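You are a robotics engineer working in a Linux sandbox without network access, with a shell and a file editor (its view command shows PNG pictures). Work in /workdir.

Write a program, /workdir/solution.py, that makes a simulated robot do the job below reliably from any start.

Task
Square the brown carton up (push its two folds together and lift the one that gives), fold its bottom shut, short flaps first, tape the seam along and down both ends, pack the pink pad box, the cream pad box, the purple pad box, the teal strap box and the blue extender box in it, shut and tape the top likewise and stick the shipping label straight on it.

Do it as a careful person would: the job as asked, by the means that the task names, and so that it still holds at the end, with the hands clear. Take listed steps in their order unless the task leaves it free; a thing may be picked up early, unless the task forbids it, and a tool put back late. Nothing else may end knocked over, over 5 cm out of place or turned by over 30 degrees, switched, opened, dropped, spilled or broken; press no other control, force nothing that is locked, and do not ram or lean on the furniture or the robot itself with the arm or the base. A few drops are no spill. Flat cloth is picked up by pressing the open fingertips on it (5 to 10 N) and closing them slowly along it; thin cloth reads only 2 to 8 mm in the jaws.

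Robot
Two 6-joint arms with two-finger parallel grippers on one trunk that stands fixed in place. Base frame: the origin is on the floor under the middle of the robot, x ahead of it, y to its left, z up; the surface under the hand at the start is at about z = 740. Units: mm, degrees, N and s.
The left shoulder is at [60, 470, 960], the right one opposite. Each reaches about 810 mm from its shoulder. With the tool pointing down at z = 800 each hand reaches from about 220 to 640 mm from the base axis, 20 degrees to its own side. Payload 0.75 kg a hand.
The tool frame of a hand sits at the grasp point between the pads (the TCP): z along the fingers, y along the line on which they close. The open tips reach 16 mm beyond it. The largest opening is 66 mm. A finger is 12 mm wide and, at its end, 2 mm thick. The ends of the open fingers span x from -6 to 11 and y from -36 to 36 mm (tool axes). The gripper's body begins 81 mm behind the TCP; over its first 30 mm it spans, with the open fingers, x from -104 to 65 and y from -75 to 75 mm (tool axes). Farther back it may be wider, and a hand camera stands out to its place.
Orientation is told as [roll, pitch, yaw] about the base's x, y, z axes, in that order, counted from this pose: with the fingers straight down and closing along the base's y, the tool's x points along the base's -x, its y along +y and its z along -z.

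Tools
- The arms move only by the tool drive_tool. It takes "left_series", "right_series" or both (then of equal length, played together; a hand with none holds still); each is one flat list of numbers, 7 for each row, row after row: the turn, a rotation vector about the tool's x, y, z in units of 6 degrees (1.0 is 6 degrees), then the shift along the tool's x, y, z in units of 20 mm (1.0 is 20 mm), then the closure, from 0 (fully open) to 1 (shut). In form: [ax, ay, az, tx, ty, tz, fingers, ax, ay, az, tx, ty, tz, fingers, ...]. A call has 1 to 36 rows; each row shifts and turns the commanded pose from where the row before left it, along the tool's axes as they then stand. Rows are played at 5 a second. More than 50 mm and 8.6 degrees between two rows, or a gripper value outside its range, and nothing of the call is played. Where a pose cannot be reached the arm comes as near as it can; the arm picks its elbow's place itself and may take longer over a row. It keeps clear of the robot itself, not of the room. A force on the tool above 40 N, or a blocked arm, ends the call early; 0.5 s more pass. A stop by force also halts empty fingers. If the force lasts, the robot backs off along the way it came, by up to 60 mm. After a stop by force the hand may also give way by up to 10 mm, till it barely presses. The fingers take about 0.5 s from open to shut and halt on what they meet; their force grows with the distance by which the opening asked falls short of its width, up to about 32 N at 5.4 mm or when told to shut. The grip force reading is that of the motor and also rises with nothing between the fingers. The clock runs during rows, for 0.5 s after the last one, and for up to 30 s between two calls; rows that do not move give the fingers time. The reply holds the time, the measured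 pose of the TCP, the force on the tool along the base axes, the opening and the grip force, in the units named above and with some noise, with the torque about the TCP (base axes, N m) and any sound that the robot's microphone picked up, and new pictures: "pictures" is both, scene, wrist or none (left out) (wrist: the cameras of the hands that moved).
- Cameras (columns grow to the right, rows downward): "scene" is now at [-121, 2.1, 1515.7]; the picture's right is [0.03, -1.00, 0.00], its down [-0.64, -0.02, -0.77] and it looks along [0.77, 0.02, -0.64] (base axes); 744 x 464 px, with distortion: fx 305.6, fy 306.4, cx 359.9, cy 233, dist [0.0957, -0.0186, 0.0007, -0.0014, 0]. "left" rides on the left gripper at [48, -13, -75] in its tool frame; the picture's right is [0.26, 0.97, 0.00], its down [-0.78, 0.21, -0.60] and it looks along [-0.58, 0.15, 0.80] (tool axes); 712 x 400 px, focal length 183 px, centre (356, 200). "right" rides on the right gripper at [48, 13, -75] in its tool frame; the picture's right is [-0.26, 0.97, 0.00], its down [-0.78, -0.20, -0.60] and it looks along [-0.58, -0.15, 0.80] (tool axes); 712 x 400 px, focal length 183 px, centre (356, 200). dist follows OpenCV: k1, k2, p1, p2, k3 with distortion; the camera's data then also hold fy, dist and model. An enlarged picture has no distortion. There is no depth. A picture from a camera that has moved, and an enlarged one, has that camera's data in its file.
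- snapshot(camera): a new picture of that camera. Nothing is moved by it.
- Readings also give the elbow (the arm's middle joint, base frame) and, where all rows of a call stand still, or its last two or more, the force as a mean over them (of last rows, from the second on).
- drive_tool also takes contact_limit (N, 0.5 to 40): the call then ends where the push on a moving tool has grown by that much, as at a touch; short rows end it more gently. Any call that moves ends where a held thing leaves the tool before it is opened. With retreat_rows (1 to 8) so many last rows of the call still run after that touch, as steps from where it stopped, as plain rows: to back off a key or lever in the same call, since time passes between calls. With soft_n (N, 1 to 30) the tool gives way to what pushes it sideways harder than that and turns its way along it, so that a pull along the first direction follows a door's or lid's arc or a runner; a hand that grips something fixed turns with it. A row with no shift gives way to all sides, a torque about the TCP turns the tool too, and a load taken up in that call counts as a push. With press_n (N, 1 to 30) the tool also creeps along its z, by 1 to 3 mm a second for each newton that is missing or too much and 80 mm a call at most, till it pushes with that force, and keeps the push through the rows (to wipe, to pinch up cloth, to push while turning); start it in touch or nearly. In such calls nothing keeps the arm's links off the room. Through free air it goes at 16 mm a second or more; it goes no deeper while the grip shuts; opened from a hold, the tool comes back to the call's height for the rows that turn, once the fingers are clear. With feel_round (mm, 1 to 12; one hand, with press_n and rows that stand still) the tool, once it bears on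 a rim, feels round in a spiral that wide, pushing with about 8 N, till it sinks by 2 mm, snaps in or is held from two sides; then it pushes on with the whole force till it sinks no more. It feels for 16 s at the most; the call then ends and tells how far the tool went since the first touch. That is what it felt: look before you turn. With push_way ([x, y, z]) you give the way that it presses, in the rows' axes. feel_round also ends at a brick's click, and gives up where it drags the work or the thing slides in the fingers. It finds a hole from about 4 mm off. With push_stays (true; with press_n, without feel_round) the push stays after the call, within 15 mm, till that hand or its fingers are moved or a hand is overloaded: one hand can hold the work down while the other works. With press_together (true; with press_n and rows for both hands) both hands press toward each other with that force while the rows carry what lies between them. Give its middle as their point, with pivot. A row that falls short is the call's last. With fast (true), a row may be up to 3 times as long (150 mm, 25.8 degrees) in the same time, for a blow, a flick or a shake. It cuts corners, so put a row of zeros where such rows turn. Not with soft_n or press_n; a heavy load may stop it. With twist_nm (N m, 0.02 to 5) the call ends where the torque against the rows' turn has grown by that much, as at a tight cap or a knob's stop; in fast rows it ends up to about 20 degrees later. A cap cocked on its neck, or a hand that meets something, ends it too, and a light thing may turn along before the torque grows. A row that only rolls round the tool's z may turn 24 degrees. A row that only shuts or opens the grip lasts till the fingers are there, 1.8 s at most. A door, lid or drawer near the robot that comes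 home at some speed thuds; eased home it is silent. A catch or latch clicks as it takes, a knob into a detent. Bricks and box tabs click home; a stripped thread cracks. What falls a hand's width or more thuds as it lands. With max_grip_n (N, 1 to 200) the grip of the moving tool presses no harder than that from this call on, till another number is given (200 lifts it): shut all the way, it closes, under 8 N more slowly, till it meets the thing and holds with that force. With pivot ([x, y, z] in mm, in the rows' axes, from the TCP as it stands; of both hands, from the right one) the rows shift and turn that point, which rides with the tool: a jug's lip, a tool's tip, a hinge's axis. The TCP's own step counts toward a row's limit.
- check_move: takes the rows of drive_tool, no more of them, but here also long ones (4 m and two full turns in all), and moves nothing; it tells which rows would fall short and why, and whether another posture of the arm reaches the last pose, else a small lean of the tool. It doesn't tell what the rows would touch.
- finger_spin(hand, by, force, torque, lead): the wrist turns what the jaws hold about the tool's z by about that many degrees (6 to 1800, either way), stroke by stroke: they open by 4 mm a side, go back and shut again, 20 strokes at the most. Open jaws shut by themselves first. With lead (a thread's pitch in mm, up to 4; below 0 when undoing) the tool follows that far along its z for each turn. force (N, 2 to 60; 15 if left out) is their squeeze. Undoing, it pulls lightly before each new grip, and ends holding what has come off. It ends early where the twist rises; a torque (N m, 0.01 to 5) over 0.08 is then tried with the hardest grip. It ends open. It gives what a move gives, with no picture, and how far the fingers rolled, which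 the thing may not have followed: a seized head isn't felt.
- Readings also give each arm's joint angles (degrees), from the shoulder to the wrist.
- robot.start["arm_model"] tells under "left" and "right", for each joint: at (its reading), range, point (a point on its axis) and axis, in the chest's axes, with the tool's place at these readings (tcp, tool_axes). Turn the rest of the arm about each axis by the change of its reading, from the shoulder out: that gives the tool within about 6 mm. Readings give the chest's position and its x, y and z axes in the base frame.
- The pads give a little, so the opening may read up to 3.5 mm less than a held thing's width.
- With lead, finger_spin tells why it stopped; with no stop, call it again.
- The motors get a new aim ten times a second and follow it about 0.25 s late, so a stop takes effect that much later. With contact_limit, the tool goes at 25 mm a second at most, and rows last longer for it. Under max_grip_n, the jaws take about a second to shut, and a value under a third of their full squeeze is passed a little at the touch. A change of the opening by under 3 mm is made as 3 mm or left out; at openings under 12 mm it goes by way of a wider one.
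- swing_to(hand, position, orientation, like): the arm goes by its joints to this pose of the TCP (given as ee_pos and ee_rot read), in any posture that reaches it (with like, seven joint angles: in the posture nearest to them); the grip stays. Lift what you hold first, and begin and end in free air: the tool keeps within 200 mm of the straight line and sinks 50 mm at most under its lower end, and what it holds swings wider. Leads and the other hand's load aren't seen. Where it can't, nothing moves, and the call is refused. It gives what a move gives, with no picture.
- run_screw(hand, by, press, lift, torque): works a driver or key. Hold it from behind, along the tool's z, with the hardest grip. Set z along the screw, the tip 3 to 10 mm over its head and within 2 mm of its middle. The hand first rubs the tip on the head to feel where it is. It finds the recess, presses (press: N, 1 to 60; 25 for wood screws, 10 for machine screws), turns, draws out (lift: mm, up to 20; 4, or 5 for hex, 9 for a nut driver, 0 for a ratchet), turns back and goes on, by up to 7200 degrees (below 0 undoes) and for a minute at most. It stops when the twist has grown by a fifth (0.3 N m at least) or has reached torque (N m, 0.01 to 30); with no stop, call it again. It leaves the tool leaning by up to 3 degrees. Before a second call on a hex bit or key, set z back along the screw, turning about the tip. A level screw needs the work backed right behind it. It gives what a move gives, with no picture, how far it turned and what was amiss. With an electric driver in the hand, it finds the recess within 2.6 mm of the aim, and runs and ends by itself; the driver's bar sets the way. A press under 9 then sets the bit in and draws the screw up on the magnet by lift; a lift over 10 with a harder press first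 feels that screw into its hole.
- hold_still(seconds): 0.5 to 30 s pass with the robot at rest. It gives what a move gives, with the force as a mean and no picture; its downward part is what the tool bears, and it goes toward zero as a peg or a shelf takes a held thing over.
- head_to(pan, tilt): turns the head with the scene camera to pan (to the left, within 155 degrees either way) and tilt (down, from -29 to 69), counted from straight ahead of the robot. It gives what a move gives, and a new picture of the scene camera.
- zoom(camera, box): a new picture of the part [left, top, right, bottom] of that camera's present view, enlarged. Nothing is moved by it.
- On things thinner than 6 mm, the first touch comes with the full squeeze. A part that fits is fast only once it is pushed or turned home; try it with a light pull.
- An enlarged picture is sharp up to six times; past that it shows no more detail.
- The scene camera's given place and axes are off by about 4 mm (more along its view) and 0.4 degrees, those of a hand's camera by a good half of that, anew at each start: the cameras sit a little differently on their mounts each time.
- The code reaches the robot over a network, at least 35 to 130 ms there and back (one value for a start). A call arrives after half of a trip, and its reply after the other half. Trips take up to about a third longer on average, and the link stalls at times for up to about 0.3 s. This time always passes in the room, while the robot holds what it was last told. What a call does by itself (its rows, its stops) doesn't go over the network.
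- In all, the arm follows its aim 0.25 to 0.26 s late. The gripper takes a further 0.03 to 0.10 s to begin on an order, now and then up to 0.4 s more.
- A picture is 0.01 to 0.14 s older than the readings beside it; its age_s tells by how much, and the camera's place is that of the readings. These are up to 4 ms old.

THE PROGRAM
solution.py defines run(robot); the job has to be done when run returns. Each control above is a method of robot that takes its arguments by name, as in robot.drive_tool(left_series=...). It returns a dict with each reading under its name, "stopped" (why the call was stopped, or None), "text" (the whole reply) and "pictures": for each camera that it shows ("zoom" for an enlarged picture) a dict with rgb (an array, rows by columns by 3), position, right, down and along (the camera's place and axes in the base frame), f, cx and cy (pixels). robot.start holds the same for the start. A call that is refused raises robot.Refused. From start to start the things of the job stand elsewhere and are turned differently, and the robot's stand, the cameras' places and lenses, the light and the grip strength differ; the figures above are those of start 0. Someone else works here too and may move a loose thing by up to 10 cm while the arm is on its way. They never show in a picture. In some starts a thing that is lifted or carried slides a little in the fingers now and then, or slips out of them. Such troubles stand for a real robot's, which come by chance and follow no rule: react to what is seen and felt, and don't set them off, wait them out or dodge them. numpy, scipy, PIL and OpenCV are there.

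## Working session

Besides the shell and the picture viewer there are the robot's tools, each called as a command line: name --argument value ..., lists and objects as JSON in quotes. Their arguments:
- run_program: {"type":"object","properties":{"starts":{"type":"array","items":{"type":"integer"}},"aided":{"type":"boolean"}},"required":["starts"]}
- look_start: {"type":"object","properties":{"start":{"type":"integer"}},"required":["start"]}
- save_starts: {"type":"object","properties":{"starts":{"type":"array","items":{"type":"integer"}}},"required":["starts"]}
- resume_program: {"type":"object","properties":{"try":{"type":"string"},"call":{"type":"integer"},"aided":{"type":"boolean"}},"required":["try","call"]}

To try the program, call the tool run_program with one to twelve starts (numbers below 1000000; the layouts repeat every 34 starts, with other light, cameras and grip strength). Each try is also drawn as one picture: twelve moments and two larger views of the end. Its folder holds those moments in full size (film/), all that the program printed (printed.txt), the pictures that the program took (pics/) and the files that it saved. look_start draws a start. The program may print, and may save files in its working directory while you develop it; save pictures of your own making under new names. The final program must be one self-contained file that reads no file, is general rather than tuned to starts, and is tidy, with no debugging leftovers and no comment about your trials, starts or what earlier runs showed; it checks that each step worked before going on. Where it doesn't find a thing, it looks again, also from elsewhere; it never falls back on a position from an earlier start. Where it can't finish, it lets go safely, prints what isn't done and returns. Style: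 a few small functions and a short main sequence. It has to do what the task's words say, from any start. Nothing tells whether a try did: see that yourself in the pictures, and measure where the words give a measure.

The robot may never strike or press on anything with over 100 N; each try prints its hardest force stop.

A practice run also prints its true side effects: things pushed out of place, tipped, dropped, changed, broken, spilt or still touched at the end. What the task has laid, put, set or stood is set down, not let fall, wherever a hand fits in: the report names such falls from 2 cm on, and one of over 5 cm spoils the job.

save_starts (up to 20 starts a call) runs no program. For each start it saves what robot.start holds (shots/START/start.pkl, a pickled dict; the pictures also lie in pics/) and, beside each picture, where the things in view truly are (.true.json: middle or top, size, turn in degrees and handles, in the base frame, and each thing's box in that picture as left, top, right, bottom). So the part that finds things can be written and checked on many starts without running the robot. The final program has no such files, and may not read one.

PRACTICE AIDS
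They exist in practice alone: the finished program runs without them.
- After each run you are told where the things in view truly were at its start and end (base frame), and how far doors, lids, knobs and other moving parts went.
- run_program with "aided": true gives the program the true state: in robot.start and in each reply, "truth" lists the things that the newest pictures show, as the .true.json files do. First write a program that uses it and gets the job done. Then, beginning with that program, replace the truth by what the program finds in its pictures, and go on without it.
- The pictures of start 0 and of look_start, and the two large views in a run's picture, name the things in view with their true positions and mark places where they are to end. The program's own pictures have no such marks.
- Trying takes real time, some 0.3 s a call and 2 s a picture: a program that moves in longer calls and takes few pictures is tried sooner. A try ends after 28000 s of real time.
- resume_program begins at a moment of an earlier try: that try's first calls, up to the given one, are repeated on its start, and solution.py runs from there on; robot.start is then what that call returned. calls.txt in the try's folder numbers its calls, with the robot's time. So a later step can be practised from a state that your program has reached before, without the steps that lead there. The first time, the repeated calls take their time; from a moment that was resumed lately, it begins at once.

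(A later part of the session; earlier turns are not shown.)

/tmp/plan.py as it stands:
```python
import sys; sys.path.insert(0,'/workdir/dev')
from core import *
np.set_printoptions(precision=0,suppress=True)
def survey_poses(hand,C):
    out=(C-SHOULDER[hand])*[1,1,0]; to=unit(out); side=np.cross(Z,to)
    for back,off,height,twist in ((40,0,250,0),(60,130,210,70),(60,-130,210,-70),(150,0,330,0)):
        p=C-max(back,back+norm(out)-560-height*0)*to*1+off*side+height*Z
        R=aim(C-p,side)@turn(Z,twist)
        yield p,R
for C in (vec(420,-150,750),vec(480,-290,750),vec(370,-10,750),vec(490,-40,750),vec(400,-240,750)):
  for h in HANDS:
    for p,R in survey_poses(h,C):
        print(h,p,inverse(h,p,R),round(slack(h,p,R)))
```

```bash
cd /workdir; cat dev/plan.py
```

```text
# ---------------------------------------------------------------- poses of the hands

HAND = np.vstack([block((-6, 8), (-36, 36), (16,)), block((-15, 15), (-44, 44), (-20,)), block((-30, 30), (-58, 58), (-55,)),
                  block((-35, 35), (-75, -38, 0, 38, 75), (-81, -105)), block((65,), (-27, 0, 27), (-63, -92)),
                  block((-104,), (-23, 23), (-100, -138)), block((-35, 35), (-35, 35), (-150, -200))])  # its corners, fingers open
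SLIDE = 95.0  # how far the carton is taken away from the goods while its walls rise
SLOTS = {"pink": (62, 7), "cream": (0, 4), "purple": (-62, 7), "teal": (31, 45), "blue": (-31, 45)}  # along the carton, and above the table
ROLLER = vec(104, -60, 0)  # the tape gun's roller, from the middle of the roll
GUN_GRIP = vec(-76, -27, -2), aim(vec(sin(34), 0, -cos(34)), Y)  # the hand, from there
GUN_HUNG = GUN_GRIP[0], turn(Y, -6) @ GUN_GRIP[1]  # the same, once the gun has sagged in the jaws


def tip(p, R, *closure):
    """The pose that puts the fingertips at p."""
    return (p - 16 * R[:, 2], R, *closure)


def opening(mm):
    return 1 - mm / 66


def raised(pose, by):
    return (pose[0] + by * Z, *pose[1:])


def on_flat(hand, flat, up):
    """Shut fingertips on this hand's part of the flat carton, leaning toward their shoulder as far as their reach needs."""
    middle, R = frame(flat, TABLE + up)
    p = middle + R @ (vec(-115, -85, 11) if hand == "left" else vec(110, 0, 13.5))
    out = (p - SHOULDER[hand]) * vec(1, 1, 0)
    lean = np.interp(norm(out), [480, 680], [0, 33])
    return tip(p + 8 * sin(lean) * Z, turn(Z, heading(out)) @ aim(vec(sin(lean), 0, -cos(lean)), Y), SHUT)


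def behind_fold(flat, angle, slide=0.0, up=0.0):
    """The left fingertips behind the carton's left fold, leaning away from the wall that rises there and toward their shoulder."""
    (middle, R), tilt = frame(flat), np.interp(angle, [64, 90], [22, 50])
    axes = turn(Z, np.clip(-70 - flat[2], 0, 25)) @ aim(vec(sin(tilt), 0, -cos(tilt)), Y)
    return tip(middle + R @ vec(slide - 216, -10, up), R @ axes, SHUT)


def at_fold(flat, angle, press, slide=0.0):
    """The right fingertips pressed on the carton's right fold, which has risen by angle."""
    (middle, R), share = frame(flat), np.interp(angle, [50, 90], [0, 1])
    tilt = 12 - 37 * share
    p = vec(33 + slide, -10, -1) + (170 - press) * vec(cos(angle), 0, sin(angle)) - 8 * share * vec(sin(tilt - 18), 0, cos(tilt - 18))
    return tip(middle + R @ p, R @ aim(vec(-sin(tilt), 0, -cos(tilt)), -Y), SHUT)


def clasp(hand, middle, R, swing, gap):
    """Open fingertips on this hand's end wall. R's x runs to the right end; swing leans the hand from straight down toward R's y."""
    inward = R[:, 0] * (1 if hand == "left" else -1)
    along = R @ vec(0, sin(swing), -cos(swing))
    z, x = sin(83) * inward + cos(83) * along, sin(83) * along - cos(83) * inward
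    return tip(middle - (LONG + 2 + gap) * inward, aim(z, np.cross(z, x)), opening(44))


def own_end(hand, R):
    """The carton's axes as this hand sees them, with x running inward from its end."""
    return R if hand == "left" else R @ turn(Z, 180)


def short_flap(hand, rim, R, angle):
    """Shut fingertips that have pushed this hand's short flap in by that angle."""
    R, lean = own_end(hand, R), np.interp(angle, [0, 90, 130], [45, 40, 30])
    touch = vec(3.5 - LONG, 0, -4) + turn(Y, angle) @ vec(-6, 0, 55)
    return tip(rim + R @ touch, R @ aim(vec(sin(lean), 0, -cos(lean)), Y), SHUT)


def long_flap(hand, rim, R, angle, inset, height, *closure):
    """Fingertips on both faces of a long flap (the left hand's is the near one) that is turned in by angle."""
    R, flap = own_end(hand, R), turn(X, -angle)
    p = vec(inset - LONG, 3.5 - WIDE, 0) + flap @ vec(0, -1.75, height)
    return tip(rim + R @ p, R @ flap @ aim(vec(1, 0, -1), Y), *closure)


def far_flap(rim, R, angle, press=0.0):
    """The right hand's shut fingertips on the middle of the far flap, which they have pushed in by angle."""
    touch = vec(0, WIDE - 3.5, -press) + turn(X, angle) @ vec(0, 8, 58)
    share = np.interp(angle, [40, 90], [0, 1])
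    return tip(rim + R @ touch, R @ turn(X, -10 * share) @ turn(Y, 40 - 12 * share) @ aim(-Z, -Y), SHUT)


def near_flap(rim, R, angle, press=0.0, inset=62.0):
    """The left hand's open fingers, nearly level. One has pushed the near flap in by angle; at 90 they span the seam."""
    touch = vec(inset - LONG, 36.5 - WIDE, 8 - press) + turn(X, -angle) @ vec(0, -3.5, 52)
    return tip(rim + R @ touch, R @ turn(Z, 22) @ aim(vec(cos(24), 0, -sin(24)), Y), OPEN)


def beyond_seam(rim, R, press):
    """The left hand's fingertips on the far flap, clear of the tape gun's way."""
    return tip(rim + R @ vec(-78, 64, 8 - press), R @ turn(Z, -35) @ aim(vec(cos(24), 0, -sin(24)), Y), opening(24))


def on_gun(place, grip=GUN_GRIP):
    """The hand on the handle of the tape gun that lies at this place."""
    middle, R = frame(place, TABLE + GUN_LEVEL)
    return middle + R @ grip[0], R @ grip[1]


def gun_on(rim, R, along, height, lean, grip):
    """The hand's pose when the gun's roller is at this place over the seam and its handle leans to the left by lean."""
    axes = R @ turn(Y, -lean) @ np.column_stack([-Z, X, -Y])
    return rim + R @ vec(along, 0, height) + axes @ (grip[0] - ROLLER), axes @ grip[1]


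def on_box(name, place, foot, lean=20, tilt=0):
    """Fingertips on the long sides of a box that stands so high off the table. They point along its heading by lean."""
    top, R = frame(place, TABLE + foot + GOODS[name][2])
    return tip(top + R @ vec(8, 0, -16), R @ turn(X, tilt) @ aim(vec(sin(lean), 0, -cos(lean)), Y))


def in_slot(name, carton_place, up=0.0):
    """The right hand with a box so far over its place in the carton, leaning so as to keep clear of the flaps."""
    along, foot = SLOTS[name]
    place = carton_place + turn(Z, carton_place[2]) @ vec(along, np.interp(up, [20, 80], [12, 18]), 90)
    return on_box(name, place, foot + up + abs(along) / 12, 20, -along / 5)


def on_label(place, level, along, up, tilt, gap=0.0):
    """Fingers above and below the near end of a label, pointing along it and down by tilt. The lower tip is at along and up."""
    middle, R = frame(place, level)
    axes = R @ aim(vec(cos(tilt), 0, -sin(tilt)), Z)
    return tip(middle + R @ vec(along, 0, up) + gap / 2 * axes[:, 1], axes, opening(gap))


def rubbing(rim, R, along, across, up):
    """The right hand's shut fingertips on the carton's top, so slanted that they slide."""
    return tip(rim + R @ vec(along, across, 3.5 + up), R @ turn(Z, 110) @ aim(vec(sin(35), 0, -cos(35)), Y), SHUT)


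# ---------------------------------------------------------------- choosing places

STAND = 182.0  # the x at which the robot's own base plate ends
BULK = {"stand": [block((0, STAND + 10), (-700, 700), (40, 103))], "goods board": cuboid(*BOARD),
        "label": [block((-57, 80), (-70, 70), (0, 75))],
        "tape gun": [block((-54, 54), (-22, 22), (0, 58)), block((-38, 38), (-38, 38), (0, 58)), block((-22, 22), (-54, 54), (0, 58)),
                     block((-190, -40), (-38, -16), (0, 46)), block((40, 117), (-73, -25), (0, 58))],
        **{name: cuboid(*size, 8) for name, size in GOODS.items()}}


def room(points, bulks):
    """The least distance from some points to some blocks, each given with its place."""
    least = np.inf
    for solids, place in bulks:
        origin, R = frame(place)
        local = (points - origin) @ R
        for solid in solids:
            outside = np.maximum(solid.min(0) - local, local - solid.max(0))
            least = min(least, (np.linalg.norm(np.maximum(outside, 0), axis=1) + np.minimum(outside.max(1), 0)).min())
    return least


def in_the_way(rig, *but):
    return [(BULK[name], place) for name, place in {**rig.places, "stand": vec(0, 0, 0)}.items() if name in BULK and name not in but]


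def corners_of(*poses, fingers=66):
    hand = HAND - (HAND[:, 2:] > -60) * np.sign(HAND) * vec(0, 33 - fingers / 2, 0)
    return np.vstack([hand @ pose[1].T + pose[0] for pose in poses])


def footprint(place, half_length, half_width):
    xs, ys = np.linspace(-half_length, half_length, 13), np.linspace(-half_width, half_width, 9)
    return placed([np.vstack([block(xs, ys[[0, -1]], (4,)), block(xs[[0, -1]], ys, (4,))])], *place)[0]


def best(candidates, margins, enough=np.inf):
    """The candidate whose least margin is the greatest, or the first one with enough of it."""
    found = -np.inf, None
    for candidate in candidates:
        least = np.inf
        for margin in margins(candidate):
            least = min(least, margin)
            if least <= found[0]:
                break
        else:
            found = least, candidate
            if least >= enough:
                break
    note(f"  best {found[0]:.0f} {found[1]}")
    return found[1]


def squaring_place(rig, flat):
    """The nearest place from which both hands get at the flat carton's folds, with the left arm stiff against the push."""
    def margins(place):
        lefts, right = [behind_fold(place, 0), behind_fold(place, 76, SLIDE, 10), behind_fold(place, 90, SLIDE, 10)], at_fold(place, 2, -13)
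        yield 52 - heading(lefts[0][0] - SHOULDER["left"]) + place[2]
        yield comfort("left", lefts) * 0.7
        yield footprint(place, 140, DEEP)[:, 0].min() - rig.edge + 8
        yield footprint(place, 206, 137)[:, 0].min() - STAND
        yield room(corners_of(*lefts, fingers=0), in_the_way(rig)) + 3
        yield room(corners_of(right, fingers=0), in_the_way(rig))
        yield room(footprint(place, 206, 137), in_the_way(rig)) + 3
        yield room(footprint((flat + place) / 2, 206, 137), in_the_way(rig)) + 10

    turns = np.arange(0, max(1, -78 - flat[2]), 7)
    shifts = sorted(block(range(-60, 61, 10), range(-100, 21, 20), turns), key=lambda shift: norm(shift * vec(1, 1, 2)))
    return best([flat + turn(Z, flat[2]) @ shift for shift in shifts], margins, 8)


def gun_margins(place, height, gun):
    """How far the carton is from the tape gun, and from the hand that takes it."""
    yield room(footprint(place, LONG, WIDE), [(BULK["tape gun"], gun)]) / 2
    yield room(corners_of(on_gun(gun), fingers=45), [(cuboid(2 * LONG, 2 * WIDE, height), place)]) / 2


def closing_margins(rig, place, height):
    """How well both hands can fold and tape the flaps of a carton of this height, and fetch the gun past it."""
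    rim, R = frame(place, TABLE + height)
    yield (footprint(place, LONG, WIDE)[:, 0].min() - rig.edge + 40) / 2
    yield room(footprint(place, LONG, WIDE) + 40 * Z, in_the_way(rig)) / 2
    yield room(footprint(place, LONG, WIDE), in_the_way(rig)) / 2
    yield comfort("right", [gun_on(rim, R, *at, GUN_HUNG) for at in ((-LONG - 30, 0, 46), (LONG + 30, -36, 20))])
    yield comfort("left", [beyond_seam(rim, R, 0)])
    yield from gun_margins(place, height, rig.places["tape gun"])
    for hand in HANDS:
        last = [near_flap(rim, R, 0), near_flap(rim, R, 90)] if hand == "left" else [far_flap(rim, R, 25), far_flap(rim, R, 90)]
        yield comfort(hand, last + [short_flap(hand, rim, R, 105), long_flap(hand, rim, R, 0, 40, 100), long_flap(hand, rim, R, 50, 40, 0)])


def clasp_margins(rig, place, before, after):
    """How well both hands get at the end walls, and turn with them, between two holds: each across the carton and above the table."""
    middle, R = frame(place)
    for hand in HANDS:
        poses = [clasp(hand, middle + R @ vec(0, across, height + up), R, swing, gap)
                 for (across, height), swing, gap, up in ((before, 90, 25, 0), (after, 0, -8, 0), (after, 0, 8, 0), (after, 0, 20, 35))]
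        yield room(corners_of(*poses), in_the_way(rig))
        yield max(ease(hand, poses, flipped) for flipped in (False, True)) + 5


def work_place(margins):
    """The best place for closing the carton, allowing for the way it creeps while its flaps are folded."""
    return best(block(range(300, 441, 20), range(-80, -281, -20), range(-55, -91, -5)), margins) + vec(8, 0, 3)


def bottom_up_place(rig):
    def margins(place):
        yield from closing_margins(rig, place, 2 * DEEP + FLAP)
        yield from clasp_margins(rig, place, (-50, DEEP + FLAP + 15), (55, DEEP + FLAP))

    return work_place(margins)


def upright_place(rig, gun_home):
    def margins(place):
        yield from closing_margins(rig, place, 2 * DEEP + 3.5)
        yield from gun_margins(place, 2 * DEEP + 7, gun_home)
        yield comfort("right", [in_slot(name, place, up) for name in ("pink", "purple") for up in (0, 215)])
        yield from clasp_margins(rig, place, (-34, WIDE + 55), (55, DEEP + 37))

    return work_place(margins)


def grasp_margins(rig, hand, name, place, lean):
    """How well a hand gets at a box that stands at this place."""
    pose = on_box(name, place, foot_at(rig, place), lean)
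    yield room(corners_of(pose), in_the_way(rig, name, "goods board") + [(carton(3.5, FLAP), rig.places["carton"])]) + 5
    yield comfort(hand, [pose, raised(pose, 70)])


def grasp_choice(rig, hand, name, leans):
    """A box's place, headed away from the end that suits a hand best, the lean for it and how well that does."""
    margins = lambda choice: grasp_margins(rig, hand, name, *choice)
    choice = best([(rig.places[name] + end * Z, lean) for lean in leans for end in (0, 180)], margins, 10)
    return (*choice, min(margins(choice)))


def relay_place(rig, name, lean):
    """Where the left hand can set a box down for the right one: on the table or well on the board."""
    others = in_the_way(rig, name, "goods board") + [(carton(3.5, FLAP), rig.places["carton"])]

    def margins(place):
        rim = footprint(place, *np.divide(GOODS[name][:2], 2))
        yield place[0] - rig.edge - 25
        yield room(footprint(place, GOODS[name][0] / 2, 40) + 20 * Z, others)
        yield board_margin(rig, place) - 25 if foot_at(rig, place) else room(rim, [(BULK["goods board"], rig.places["goods board"])]) + 8
        yield from grasp_margins(rig, "right", name, place, 20)
        yield from grasp_margins(rig, "left", name, place, lean)

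    return best(sorted(block(range(260, 521, 15), range(-120, 121, 15), range(-60, 61, 20)), key=lambda place: norm(place - vec(310, 20, 20))), margins, 20)


def board_margin(rig, place):
    """How far a place lies inside the goods board."""
    middle, R = frame(rig.places["goods board"])
    return (np.divide(BOARD[:2], 2) - np.abs((frame(place)[0] - middle) @ R)[:2]).min()


def foot_at(rig, place):
    return BOARD[2] * (board_margin(rig, place) > 0)


def label_tilt(rig):
    """The flattest tilt at which the right hand gets at the label past the carton."""
    def margins(tilt):
        poses = [on_label(rig.places["label"], TABLE + LABEL_LEVEL, along, -6, tilt, 36) for along in (-68, -43)]
        yield room(corners_of(*poses, fingers=36), in_the_way(rig, "label") + [(carton(3.5, 3.5), rig.places["carton"])])
        yield comfort("right", poses)

    return best(range(25, 70, 5), margins, 12)
```

```bash
cd /workdir; sed -n 1,260p dev/steps.py
```

```text
# ---------------------------------------------------------------- handling the carton

def still_there(rig, name):
    """Looks once more just before a thing is touched."""
    place = rig.places[name]
    if apart(place, find(rig, name, free=())) > 10:
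        raise Failed(f"the {name} has been moved")


def tips(arm):
    return arm.pose[0] + 16 * arm.pose[1][:, 2]


def both(rig, *poses):
    """The ways of both arms through poses that are given as functions of the hand."""
    return {arm: [pose(hand) for pose in poses] for hand, arm in rig.arms.items()}


def slide_flat_carton(rig):
    """Slides the flat carton under the fingertips to where both hands get at its folds."""
    on = lambda place, up: lambda hand: on_flat(hand, place, up)
    flat = find(rig, "flat carton")
    goal = squaring_place(rig, flat)
    for _ in range(3):
        if apart(flat, goal) < 9:
            break
        rig.enter(both(rig, on(flat, 40), on(goal, 0)))
        still_there(rig, "flat carton")
        rig.move(both(rig, *(on(place, -5) for place in np.linspace(flat, goal, 6))), step=10)
        rig.show("  slid " + state(rig))
        rig.settle(rig.left, rig.right, within=3, ways=vec(1, 1, 0, 0, 0, 0))
        rig.show("  slid " + state(rig))
        rig.left.trim = rig.right.trim = np.zeros(6)
        rig.move(both(rig, on(goal, -5), on(goal, 50)), step=15)
        park(rig, *HANDS)
        flat = find(rig, "flat carton")
    return flat


def part_folds(rig, flat):
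    """Stands the fingertips on the table at both folds, pushes these together and lifts the right one. Returns where the carton then lies."""
    left, right, along = rig.left, rig.right, frame(flat)[1][:, 0]
    lifted = lambda angle, press: raised(at_fold(flat, angle, press), (-2.5, 0.5)[rig.attempt % 2])
    still_there(rig, "flat carton")
    rig.move({left: [behind_fold(flat, 2, 0, -5)], right: [lifted(2, -16)]}, step=5)
    press = rig.press_in(lambda depth: {right: lifted(2, depth)}, range(0, 49, 3), 18)
    shift = (tips(right) - frame(flat)[0]) @ along - 203
    rig.show(f"squeezed {press} {shift:.1f} " + state(rig))
    flat = flat + shift * along
    way = [lifted(angle, np.interp(angle, [8, 25, 40], [press + shift, 4, 0])) for angle in (*range(3, 10), *np.arange(10, 51, 2.5))]
    rig.play({right: way})
    if find_opened(rig, flat)[1] < 25:
        rig.play({right: [at_fold(flat, angle, 0) for angle in range(48, 3, -4)]})
        raise Failed("the carton has not opened")
    return flat


def raise_walls(rig, flat, angle, slide):
    """Lifts the right fold from this angle on, and leans the walls over till their creases keep them upright."""
    left, right, along = rig.left, rig.right, frame(flat)[1][:, 0]
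    rig.enter({left: [behind_fold(flat, angle, 0, 50), behind_fold(flat, angle), behind_fold(flat, 90, slide)],
               right: [raised(at_fold(flat, angle, -16), 50), *(at_fold(flat, a, 0, slide * (a > 50)) for a in (angle, 90, 135))]})
    rig.move({left: [behind_fold(flat, angle, 0, 22)], right: [raised(at_fold(flat, angle, -16), 16)]}, step=20)
    rig.settle(left, right)
    if angle < 8:
        pushed = part_folds(rig, flat)
        flat, slide = pushed, slide + (flat - pushed) @ along
    else:
        rig.move({left: [behind_fold(flat, angle, 0, 2)], right: [at_fold(flat, angle, -16)]}, step=5)
        rig.go(right, *(at_fold(flat, a, np.interp(a, [25, 40], [8, 0])) for a in np.linspace(angle, max(angle, 50), 12)), step=6)
    angles = np.linspace(max(angle, 50), 90, 24)
    shares = np.interp(angles, [50, 76], [0, 1])
    rig.play({left: [behind_fold(flat, a, slide * s, min(12, 120 * s)) for a, s in zip(angles, shares)],
              right: [at_fold(flat, a, 0, slide * s) for a, s in zip([*angles, 92, 94], [*shares, 1, 1])]})
    rig.show(f"  upright {state(rig)}")
    press = rig.press_in(lambda depth: {right: at_fold(flat, 95, depth, slide)}, range(2, 15, 2), 8)
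    rig.shift(left, 120 * Z - 60 * along)
    rig.leave(left)
    rig.play({right: [at_fold(flat, a, press, slide) for a in range(98, 138, 3)]})
    rig.show(f"  over {state(rig)}", right)
    rig.call("hold_still", seconds=8)
    rig.play({right: [at_fold(flat, a, np.interp(a, [80, 92, 98], [-9, 0, press]), slide) for a in range(137, 79, -3)]})
    rig.shift(right, 50 * Z + 50 * along)


def square_up(rig):
    park(rig, *HANDS)
    place, angle = find_opened(rig, rig.places["flat carton"])
    if angle < 8:
        raise_walls(rig, slide_flat_carton(rig), 2, SLIDE)
    else:
        raise_walls(rig, place + turn(Z, place[2]) @ X * 85 * (1 - cos(angle)), min(angle, 88), SLIDE * (angle < 50) / 2)
    park(rig, *HANDS)
    rig.places["carton"], angle = find_opened(rig, place)
    if abs(angle - 90) > 7:
        raise Failed("the carton does not stay square")


def true_up(rig, place):
    """Shifts the clasping hands past each other till the carton, which stands on its open flaps, has no skew."""
    shape = lambda v: placed([solid + np.outer(solid[:, 1], X) * sin(v[3]) for solid in carton(FLAP, FLAP)], *v[:3])
    for _ in range(4):
        target = Target(rig.zoom(np.vstack(shape([*place, 0]))), "card")
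        (*place, skew), match = fit([target], shape, [*place, 0], [10, 10, 5, 5], (25, 15, 8, 4))
        note(f"  skew {vec(*place, skew)} {match} {state(rig)}")
        if abs(skew) < 1.2:
            break
        across = turn(Z, place[2]) @ Y * LONG * sin(np.clip(skew, -6, 6))
        rig.move({arm: [(arm.goal[0] + across * side, arm.goal[1])] for arm, side in ((rig.left, 1), (rig.right, -1))}, step=3)


def tumble(rig, before, after, end, heights, touch, roll=90, swing=90):
    """Clasps the carton by its end walls, rolls it away from the robot and sets it down at the place end.

    heights are those of its walls' middle before and after; touch is where it is held, from that middle.
    """
    start = find(rig, before, rig.places["carton"])

    def held(share, lift, gap):
        angle = roll * share
        height = heights[0] * cos(angle) + heights[1] * sin(angle) + lift
        middle, R = frame(start + (end - start) * share, TABLE + height)
        return {arm: clasp(arm.hand, middle + R @ turn(X, -angle) @ touch, R, swing - angle, gap) for arm in rig.arms.values()}

    each = lambda *rows: {arm: [row[arm] for row in rows] for arm in rig.arms.values()}
    rig.enter(each(held(0, 0, 25), *(held(share, 25, -8) for share in np.linspace(0, 1, 5)), held(1, 0, 8)))
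    still_there(rig, before)
    rig.settle(rig.left, rig.right, within=3)
    gap = -rig.press_in(lambda depth: held(0, 0, -depth), range(0, 17, 2), 15)
    steps = [(0, 8), (0, 16), *((share, 25) for share in np.linspace(0, 1, 19)), *((1, lift) for lift in (15, 10, 6, 3, 0, -2))]
    rig.play(each(*(held(*step, gap) for step in steps)))
    rig.show(f"  down {state(rig)}")
    if "bottom open" in after:
        true_up(rig, end)
    back = lambda arm, by, up: (arm.goal[0] - own_end(arm.hand, frame(end)[1]) @ X * (by - gap) + up * Z, arm.goal[1])
    rig.move({arm: [back(arm, 8, 0), back(arm, 20, 35)] for arm in rig.arms.values()}, step=5)
    park(rig, *HANDS)
    rig.places["carton"] = find(rig, after, end, 60)


def turn_bottom_up(rig):
    tumble(rig, "lying carton", "carton with its bottom open", bottom_up_place(rig), (WIDE, DEEP + FLAP), 55 * Z)


# ---------------------------------------------------------------- folding and taping

def pinch_long_flaps(rig, rim, R):
    """Folds in the short flaps, then takes the long ones low down, which keeps the short ones under, and starts them."""
    short = lambda angle: lambda hand: short_flap(hand, rim, R, angle)
    long = lambda angle, up, *closure: lambda hand: long_flap(hand, rim, R, angle, 40, up, *closure)
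    rig.play(both(rig, *map(short, range(-20, 106, 8))))
    rig.call("hold_still", seconds=5)
    note("  short " + state(rig))
    rig.move(both(rig, short(30), lambda hand: raised(short(30)(hand), 70), long(0, 110, OPEN), long(0, 50)), step=20)
    rig.move(both(rig, long(0, 50, opening(16)), long(0, 0)), step=8)
    rig.settle(rig.left, rig.right, within=2.5)
    rig.play(both(rig, *[long(0, 0, SHUT)] * 3, *(long(angle, 0) for angle in range(0, 51, 5))))
    rig.call("hold_still", seconds=2)
    note("  rolled " + state(rig))


def leave_long_flap(rig, arm, rim, R):
    rig.go(arm, long_flap(arm.hand, rim, R, 24, 40, 0))
    rig.grip(arm, opening(24))
    rig.go(arm, long_flap(arm.hand, rim, R, 22, 35, 45), step=10)
    rig.go(arm, long_flap(arm.hand, rim, R, 22, -35, 80), step=15)


def find_rim(rig, side, state, *args, **options):
    """The middle of the carton's rim and its axes, with this side up and its flaps in this state."""
    place = rig.places["carton"] = find(rig, f"carton with its {side} {state}", rig.places["carton"], *args, **options)
    return frame(place, TABLE + UNDER[side] + 2 * DEEP)


def fold_flaps(rig, side):
    """Folds the short flaps in, then the long ones, and leaves the left hand holding these down."""
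    left, right = rig.left, rig.right
    rim, R = find_rim(rig, side, "open")
    ways = {arm: [*(short_flap(arm.hand, rim, R, a) for a in (-25, 105)),
                  *(long_flap(arm.hand, rim, R, a, 40, up) for a, up in ((0, 110), (0, 0), (50, 0)))] for arm in (left, right)}
    ways[right] += [far_flap(rim, R, 0), far_flap(rim, R, 90)]
    rig.enter(ways)
    still_there(rig, f"carton with its {side} open")
    pinch_long_flaps(rig, rim, R)
    leave_long_flap(rig, right, rim, R)
    rig.go(right, raised(right.goal, 45), raised(far_flap(rim, R, 5), 60), far_flap(rim, R, 5), step=20)
    note("  behind " + state(rig))
    rig.go(right, *(far_flap(rim, R, angle) for angle in range(12, 91, 6)), far_flap(rim, R, 90, 18), step=7)
    note("  far " + state(rig))
    leave_long_flap(rig, left, rim, R)
    rim, R = find_rim(rig, side, "ajar", 50, 16, free=())
    rig.swing(left, *near_flap(rim, R, 10, 0, -35)[:2], (False, True))
    rig.grip(left, OPEN)
    rig.go(left, near_flap(rim, R, 10), step=15)
    note("  round " + state(rig))
    rig.go(left, *(near_flap(rim, R, angle) for angle in range(18, 91, 6)), near_flap(rim, R, 90, 48), step=7)
    rig.shift(right, 60 * Z)
    park(rig, "right")
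    rig.show("held " + state(rig))
    return find_rim(rig, side, "shut", 40, 8, free=())


def held_gun(arm, grip):
    """The pose of the gun in this hand."""
    p, R = arm.pose
    return p - R @ grip[1].T @ grip[0], R @ grip[1].T


def measure_grip(rig, grip, spread):
    """How the gun truly sits in the right hand, from its red parts."""
    def slipped(v):
        return grip[0] + v[:3], spin(v[3:]) @ grip[1]

    shape = lambda v: moved(gun_parts(), *held_gun(rig.right, slipped(v)))
    target = Target(rig.zoom(np.vstack(shape(np.zeros(6))), margin=0.4), "red")
    values, (match,) = fit([target], shape, np.zeros(6), spread, (45, 30, 15, 8, 4))
    note(f"  grip {values} {match:.2f}")
    if match < 0.5 or not 12 < rig.right.width < 30:
        raise Failed("the tape gun is not in the hand")
    return slipped(values)


def take_gun(rig):
    """Picks up the tape gun by its handle. Returns how it sits in the hand."""
    right, place = rig.right, find(rig, "tape gun", free=("right",))
    pose = on_gun(place)
    rig.enter({right: [(*raised(pose, 70), opening(46)), pose, raised(pose, 260)]})
    still_there(rig, "tape gun")
    rig.go(right, raised(pose, 40), step=15)
    rig.settle(right)
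    rig.go(right, pose, step=8)
    rig.settle(right)
    rig.grip(right, SHUT)
    rig.gun_home = place if rig.gun_home is None else rig.gun_home
    rig.go(right, raised(pose, 40), step=5)
    rig.go(right, raised(pose, 260), step=15)
    note("  lifted", gunlog(rig))
    return measure_grip(rig, GUN_GRIP, [5, 1.5, 3, 2, 8, 2])


def roll_gun(rig, rim, R, grip, stops, step=5):
    """Takes the roller through these stops, steering it back onto the seam at each. Returns what was heard."""
    right, heard = rig.right, []
    for at in stops:
        try:
            heard += rig.go(right, gun_on(rim + 3 * R[:, 1], R, *at, grip), step=step)
        except Failed:
            if right.width < 12:
                raise
        astray = right.miss.reshape(2, 3) @ R * [[0, 1, 0], [1, 0, 1]]
        right.trim = np.clip(right.trim + 0.7 * (astray @ R.T).ravel(), -15, 15)
        note(f"  roll {vec(*at).round()}", gunlog(rig, rim, R, grip))
    return heard


def run_tape(rig, rim, R, grip):
    """Rolls the tape up the right end, along the seam and down the left end, and cuts it there. Tells whether all that was heard."""
    left, right = rig.left, rig.right
```

```bash
cd /workdir; sed -n 261,502p dev/steps.py
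```

```text
    roll = lambda *stops, step=5: roll_gun(rig, rim, R, grip, stops, step)
    for x in LONG - vec(20, 30, 38):
        roll((LONG + 38, -36, 20), step=15)
        rig.settle(right)
        first = roll((x, -38, 20), (x, -20, 20), step=3)
        if "rip" in first:
            break
        roll((LONG + 38, -20, 20), step=15)
    else:
        return False
    along = roll((x, -7, 20), step=3)
    along += roll((LONG + 5, 6, 20), (LONG - 4, 22, 22), (105, 18, 25), (103, 9, 25), (101, 3, 25), (98, -2, 25), (75, -2, 25), (50, -2, 25))
    rig.shift(left, 85 * Z)
    rig.swing(left, *raised(beyond_seam(rim, R, 0), 50)[:2], (False, True))
    rig.go(left, beyond_seam(rim, R, -10), step=15)
    rig.go(left, beyond_seam(rim, R, 45), step=7)
    along += roll(*((x, -2, np.interp(x, [-115, 0], [46, 25])) for x in range(20, -116, -27)))
    along += roll((-LONG - 12, -2, 46), (-LONG - 30, -4, 46))
    rig.settle(right, within=3)
    last = []
    for at in (13 - LONG, -4, 46), (13 - LONG, -18, 46), (13 - LONG, -32, 46), (-LONG, -38, 36), (-LONG, -38, 26):
        last += [] if "snap" in last else roll(at, step=3)
    roll((-LONG - 40, -30, 36), (-LONG - 40, 70, 30), (LONG + 45, 110, 20), step=15)
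    note(f"  sounds {LONG - x} {first.count('rip')} {along.count('rip')} {along.count('snap')} {last.count('rip')} {last.count('snap')}")
    return "snap" not in along and "rip" in last and "snap" in last


def seam_covered(rig, rim, R):
    points = rim + block(range(-110, 111, 20), (-7, 7), (3.5,)) @ R.T
    view = rig.zoom(points, margin=0.3)
    warm = view.sample(tints(view.colour)[1], view.project(points))
    note("  warm", np.round(warm.min(), 2), np.round(warm.max(), 2))
    return (warm > 0.92).all()


def put_gun(rig, place):
    """Lays the tape gun down at this place."""
    right, pose = rig.right, on_gun(place, GUN_HUNG)
    rig.enter({right: [raised(pose, 220), pose]})
    pose = on_gun(place, measure_grip(rig, GUN_HUNG, [5, 1.5, 3, 2, 8, 2]))
    rig.go(right, raised(pose, 25), step=15)
    rig.settle(right)
    rig.go(right, raised(pose, -3), step=5)
    note("  down", gunlog(rig), thing(rig, "tape gun"))
    rig.grip(right, opening(46))
    rig.shift(right, 70 * Z)
    park(rig, "right")
    find(rig, "tape gun", place, 60, free=("right",))


def tape_seam(rig, rim, R):
    """Takes the gun and tapes the seam that the left hand holds shut, once more if the strip is not whole."""
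    grip = attempt(rig, take_gun, hands=("right",))
    stroke = (LONG + 45, 40, 20), (LONG + 30, -42, 20), (30, 12, 25), (-LONG, 12, 45), (-LONG - 15, -30, 45)
    for _ in range(3):
        rig.enter({rig.right: [gun_on(rim, R, *at, grip) for at in stroke]})
        grip = measure_grip(rig, grip, [5, 1.5, 0.4, 1, 8, 2])
        if run_tape(rig, rim, R, grip) and seam_covered(rig, rim, R):
            rig.shift(rig.left, 85 * Z)
            return park(rig, "left")
    raise Failed("the tape does not stick all along")


def close_bottom(rig):
    rim, R = fold_flaps(rig, "bottom")
    ck("held", rim=rim, R=R)
    tape_seam(rig, rim, R)
    put_gun(rig, vec(480, min(rig.gun_home[1], -560), 5))


def close_top(rig):
    rim, R = fold_flaps(rig, "top")
    ck("held2", rim=rim, R=R)
    tape_seam(rig, rim, R)
    put_gun(rig, rig.gun_home)


def turn_upright(rig):
    place = upright_place(rig, rig.gun_home)
    tumble(rig, "carton with its bottom shut", "lying taped carton", place, (DEEP + FLAP, WIDE), vec(0, -50, 15))
    ck("lying")
    tumble(rig, "lying taped carton", "carton with its top open", place, (WIDE, DEEP + 3.5), vec(0, -34, 55))


# ---------------------------------------------------------------- packing

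def check_held(arm, name):
    if abs(arm.width - GOODS[name][1]) > 6:
        raise Failed(f"the {name} box is not in the hand")


def take_box(rig, arm, name, place, lean):
    """Takes a box by its long sides, after a last look from the hand."""
    foot = foot_at(rig, place)
    pose = on_box(name, place, foot, lean)
    rig.enter({arm: [(pose[0] - 105 * pose[1][:, 2], pose[1], OPEN), pose]})
    seen = locate(rig.snap(arm.hand), name, place, 25, 8, cuboid(*GOODS[name], foot))
    note("  seen", seen, thing(rig, name))
    if seen is None or apart(seen, place) > 25:
        raise Failed(f"the {name} box has been moved")
    pose = on_box(name, seen, foot, lean)
    rig.go(arm, raised(pose, 25), step=15)
    rig.settle(arm)
    rig.go(arm, pose, step=6)
    rig.settle(arm, within=2.5, tries=1)
    rig.show("  at box", arm)
    rig.grip(arm, SHUT, max_grip_n=14)
    check_held(arm, name)
    rig.go(arm, raised(pose, 60), step=10)
    rig.leave(arm)
    check_held(arm, name)


def put_box(rig, arm, name, above, high):
    """Takes the held box down through the poses above(height), from high up, and lets it go."""
    rig.enter({arm: [above(high), above(0)]})
    rig.settle(arm)
    check_held(arm, name)
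    rig.go(arm, *(above(up) for up in (80, 15) if up < high), step=12)
    rig.settle(arm, within=2.5, tries=1)
    rig.go(arm, above(0), step=4)
    rig.show(f"  put {thing(rig, name)} {state(rig)}", arm)
    check_held(arm, name)
    rig.grip(arm, opening(GOODS[name][1] + 9), max_grip_n=200)
    rig.go(arm, *(above(up) for up in (20, 80, high) if up <= high), step=12)


def pack(rig, name):
    """Puts a box in the carton with the right hand; the left one first brings it within its reach."""
    find(rig, name)
    place, lean, margin = grasp_choice(rig, "right", name, [20])
    if margin < 5:
        place, lean, _ = grasp_choice(rig, "left", name, [20, 30, 10, 40])
        spot = relay_place(rig, name, lean)
        take_box(rig, rig.left, name, place, lean)
        put_box(rig, rig.left, name, lambda up: on_box(name, spot, foot_at(rig, spot) + up, lean), 80)
        park(rig, "left")
        place = find(rig, name, spot, 40, 16)
    take_box(rig, rig.right, name, place, 20)
    carton_place = find(rig, "carton with its top open", rig.places["carton"], free=())
    rig.places["carton"] = carton_place
    put_box(rig, rig.right, name, lambda up: in_slot(name, carton_place, up), 215)
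    del rig.places[name]
    note("  packed", thing(rig, name), state(rig))
    park(rig, "right")


# ---------------------------------------------------------------- labelling

def hanging_label(arm, values):
    """The label in this hand: how it is shifted and turned between the fingers, and how far it droops."""
    along, across, twist, droop = values
    stiff = block((-38, 38), (0, 0.5), (-38, 0))
    limp = block((-38, 38), (0, 0.5), (0, 76)) @ turn(X, droop).T
    p, R = arm.pose
    return moved([stiff, limp], p + R @ vec(across, 0, 35 + along), R @ turn(Y, twist))


def take_label(rig):
    """Pinches the label's free end and draws it off the feeder."""
    right, place = rig.right, find(rig, "label")
    tilt = label_tilt(rig)
    at = lambda along, up, gap: on_label(place, TABLE + LABEL_LEVEL, along, up, tilt, gap)
    rig.enter({right: [at(-70, 25, 36), at(-43, -6, 36)]})
    still_there(rig, "label")
    rig.go(right, at(-68, -6, 36), step=10)
    rig.settle(right)
    rig.go(right, at(-43, -6, 36), step=4)
    rig.settle(right, within=2.5, tries=1)
    rig.grip(right, SHUT)
    rig.go(right, at(-50, 30, 0), at(-65, 90, 0), step=5)
    note("  label", tilt, thing(rig, "label"))


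def lay_label(rig, rim, R):
    """Lays the held label lengthwise on the near flap, far end first, and slips the fingers off it."""
    right, spot = rig.right, rig.places["carton"] + R @ vec(0, -42, 180)
    at = lambda along, up, gap=0: on_label(spot, rim[2] + 3.5, along, up, 25, gap)
    rig.enter({right: [at(-15, 90), at(-38, 0), at(-100, 0)]})
    rig.settle(right)
    expected = vec(0, 0, 0, 15)
    target = Target(rig.zoom(np.vstack(hanging_label(right, expected)), margin=0.5), "white")
    values, (match,) = fit([target], lambda v: hanging_label(right, v), expected, [6, 5, 6, 5], (45, 25, 12, 6, 4))
    note(f"  hanging {values} {match:.2f}", thing(rig, "shipping"))
    if match < 0.45:
        raise Failed("the label is not in the hand")
    slip = turn(Y, -values[2])
    held = lambda p, axes, closure: (p + axes @ (35 * Z - slip @ vec(values[1], 0, 35 + values[0])), axes @ slip, closure)
    rig.go(right, held(*at(-15, 75)))
    rig.settle(right)
    rig.go(right, held(*at(-15, 55)), held(*at(-29, 30)), held(*at(-38, 5)), step=4)
    rig.grip(right, opening(10))
    rig.go(right, held(*at(-85, 5, 10)), step=3)
    rig.go(right, held(*at(-110, 60, 10)), step=10)
    park(rig, "right")


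def stick_label(rig):
    rim, R = find_rim(rig, "top", "shut")
    take_label(rig)
    lay_label(rig, rim, R)


def rub_label(rig):
    """Rubs the label down all over, and checks that it sits straight."""
    rim, R = find_rim(rig, "top", "shut")
    place = find(rig, "stuck label", rig.places["carton"] + R @ vec(0, -42, 0), 60, 24)
    x, y, skew = R.T @ (place - rig.places["carton"])
    strokes = [rubbing(rim, R, x + along, y + across, -7) for along, across in (
        (0, 0), (-50, 0), (50, 0), (50, 26), (-50, 26), (-50, -26), (50, -26))]
    rig.enter({rig.right: [raised(strokes[0], 40), *strokes]})
    rig.go(rig.right, *strokes, step=6)
    rig.show(f"  rubbed {x:.0f} {y:.0f} {skew:.1f} {thing(rig, 'shipping')} {state(rig)}", rig.right)
    rig.shift(rig.right, 60 * Z)
    park(rig, "right")
    find(rig, "stuck label", place, 40, 16)
    if abs(skew) > 6:
        print(f"The label sits {abs(skew):.0f} degrees askew.")


# ---------------------------------------------------------------- the job

def let_go(rig, hands=HANDS):
    """Takes the hands away, after setting down what they hold."""
    for hand in hands:
        arm = rig.arms[hand]
        arm.rest()
        rig.grip(arm, OPEN, max_grip_n=200)
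        rig.shift(arm, 40 * Z - 25 * arm.goal[1][:, 2], step=10)
    park(rig, *hands)


def attempt(rig, step, *args, hands=HANDS, tries=3):
    """Does a step; where it fails, lets go and begins it again."""
    for rig.attempt in range(tries):
        try:
            return step(rig, *args)
        except Failed as failure:
            print(f"{step.__name__}: {failure}")
            note("FAILED", step.__name__, failure, state(rig)); rig.snap("scene")
            let_go(rig, hands)
    raise Failed(f"{step.__name__} did not work")
```

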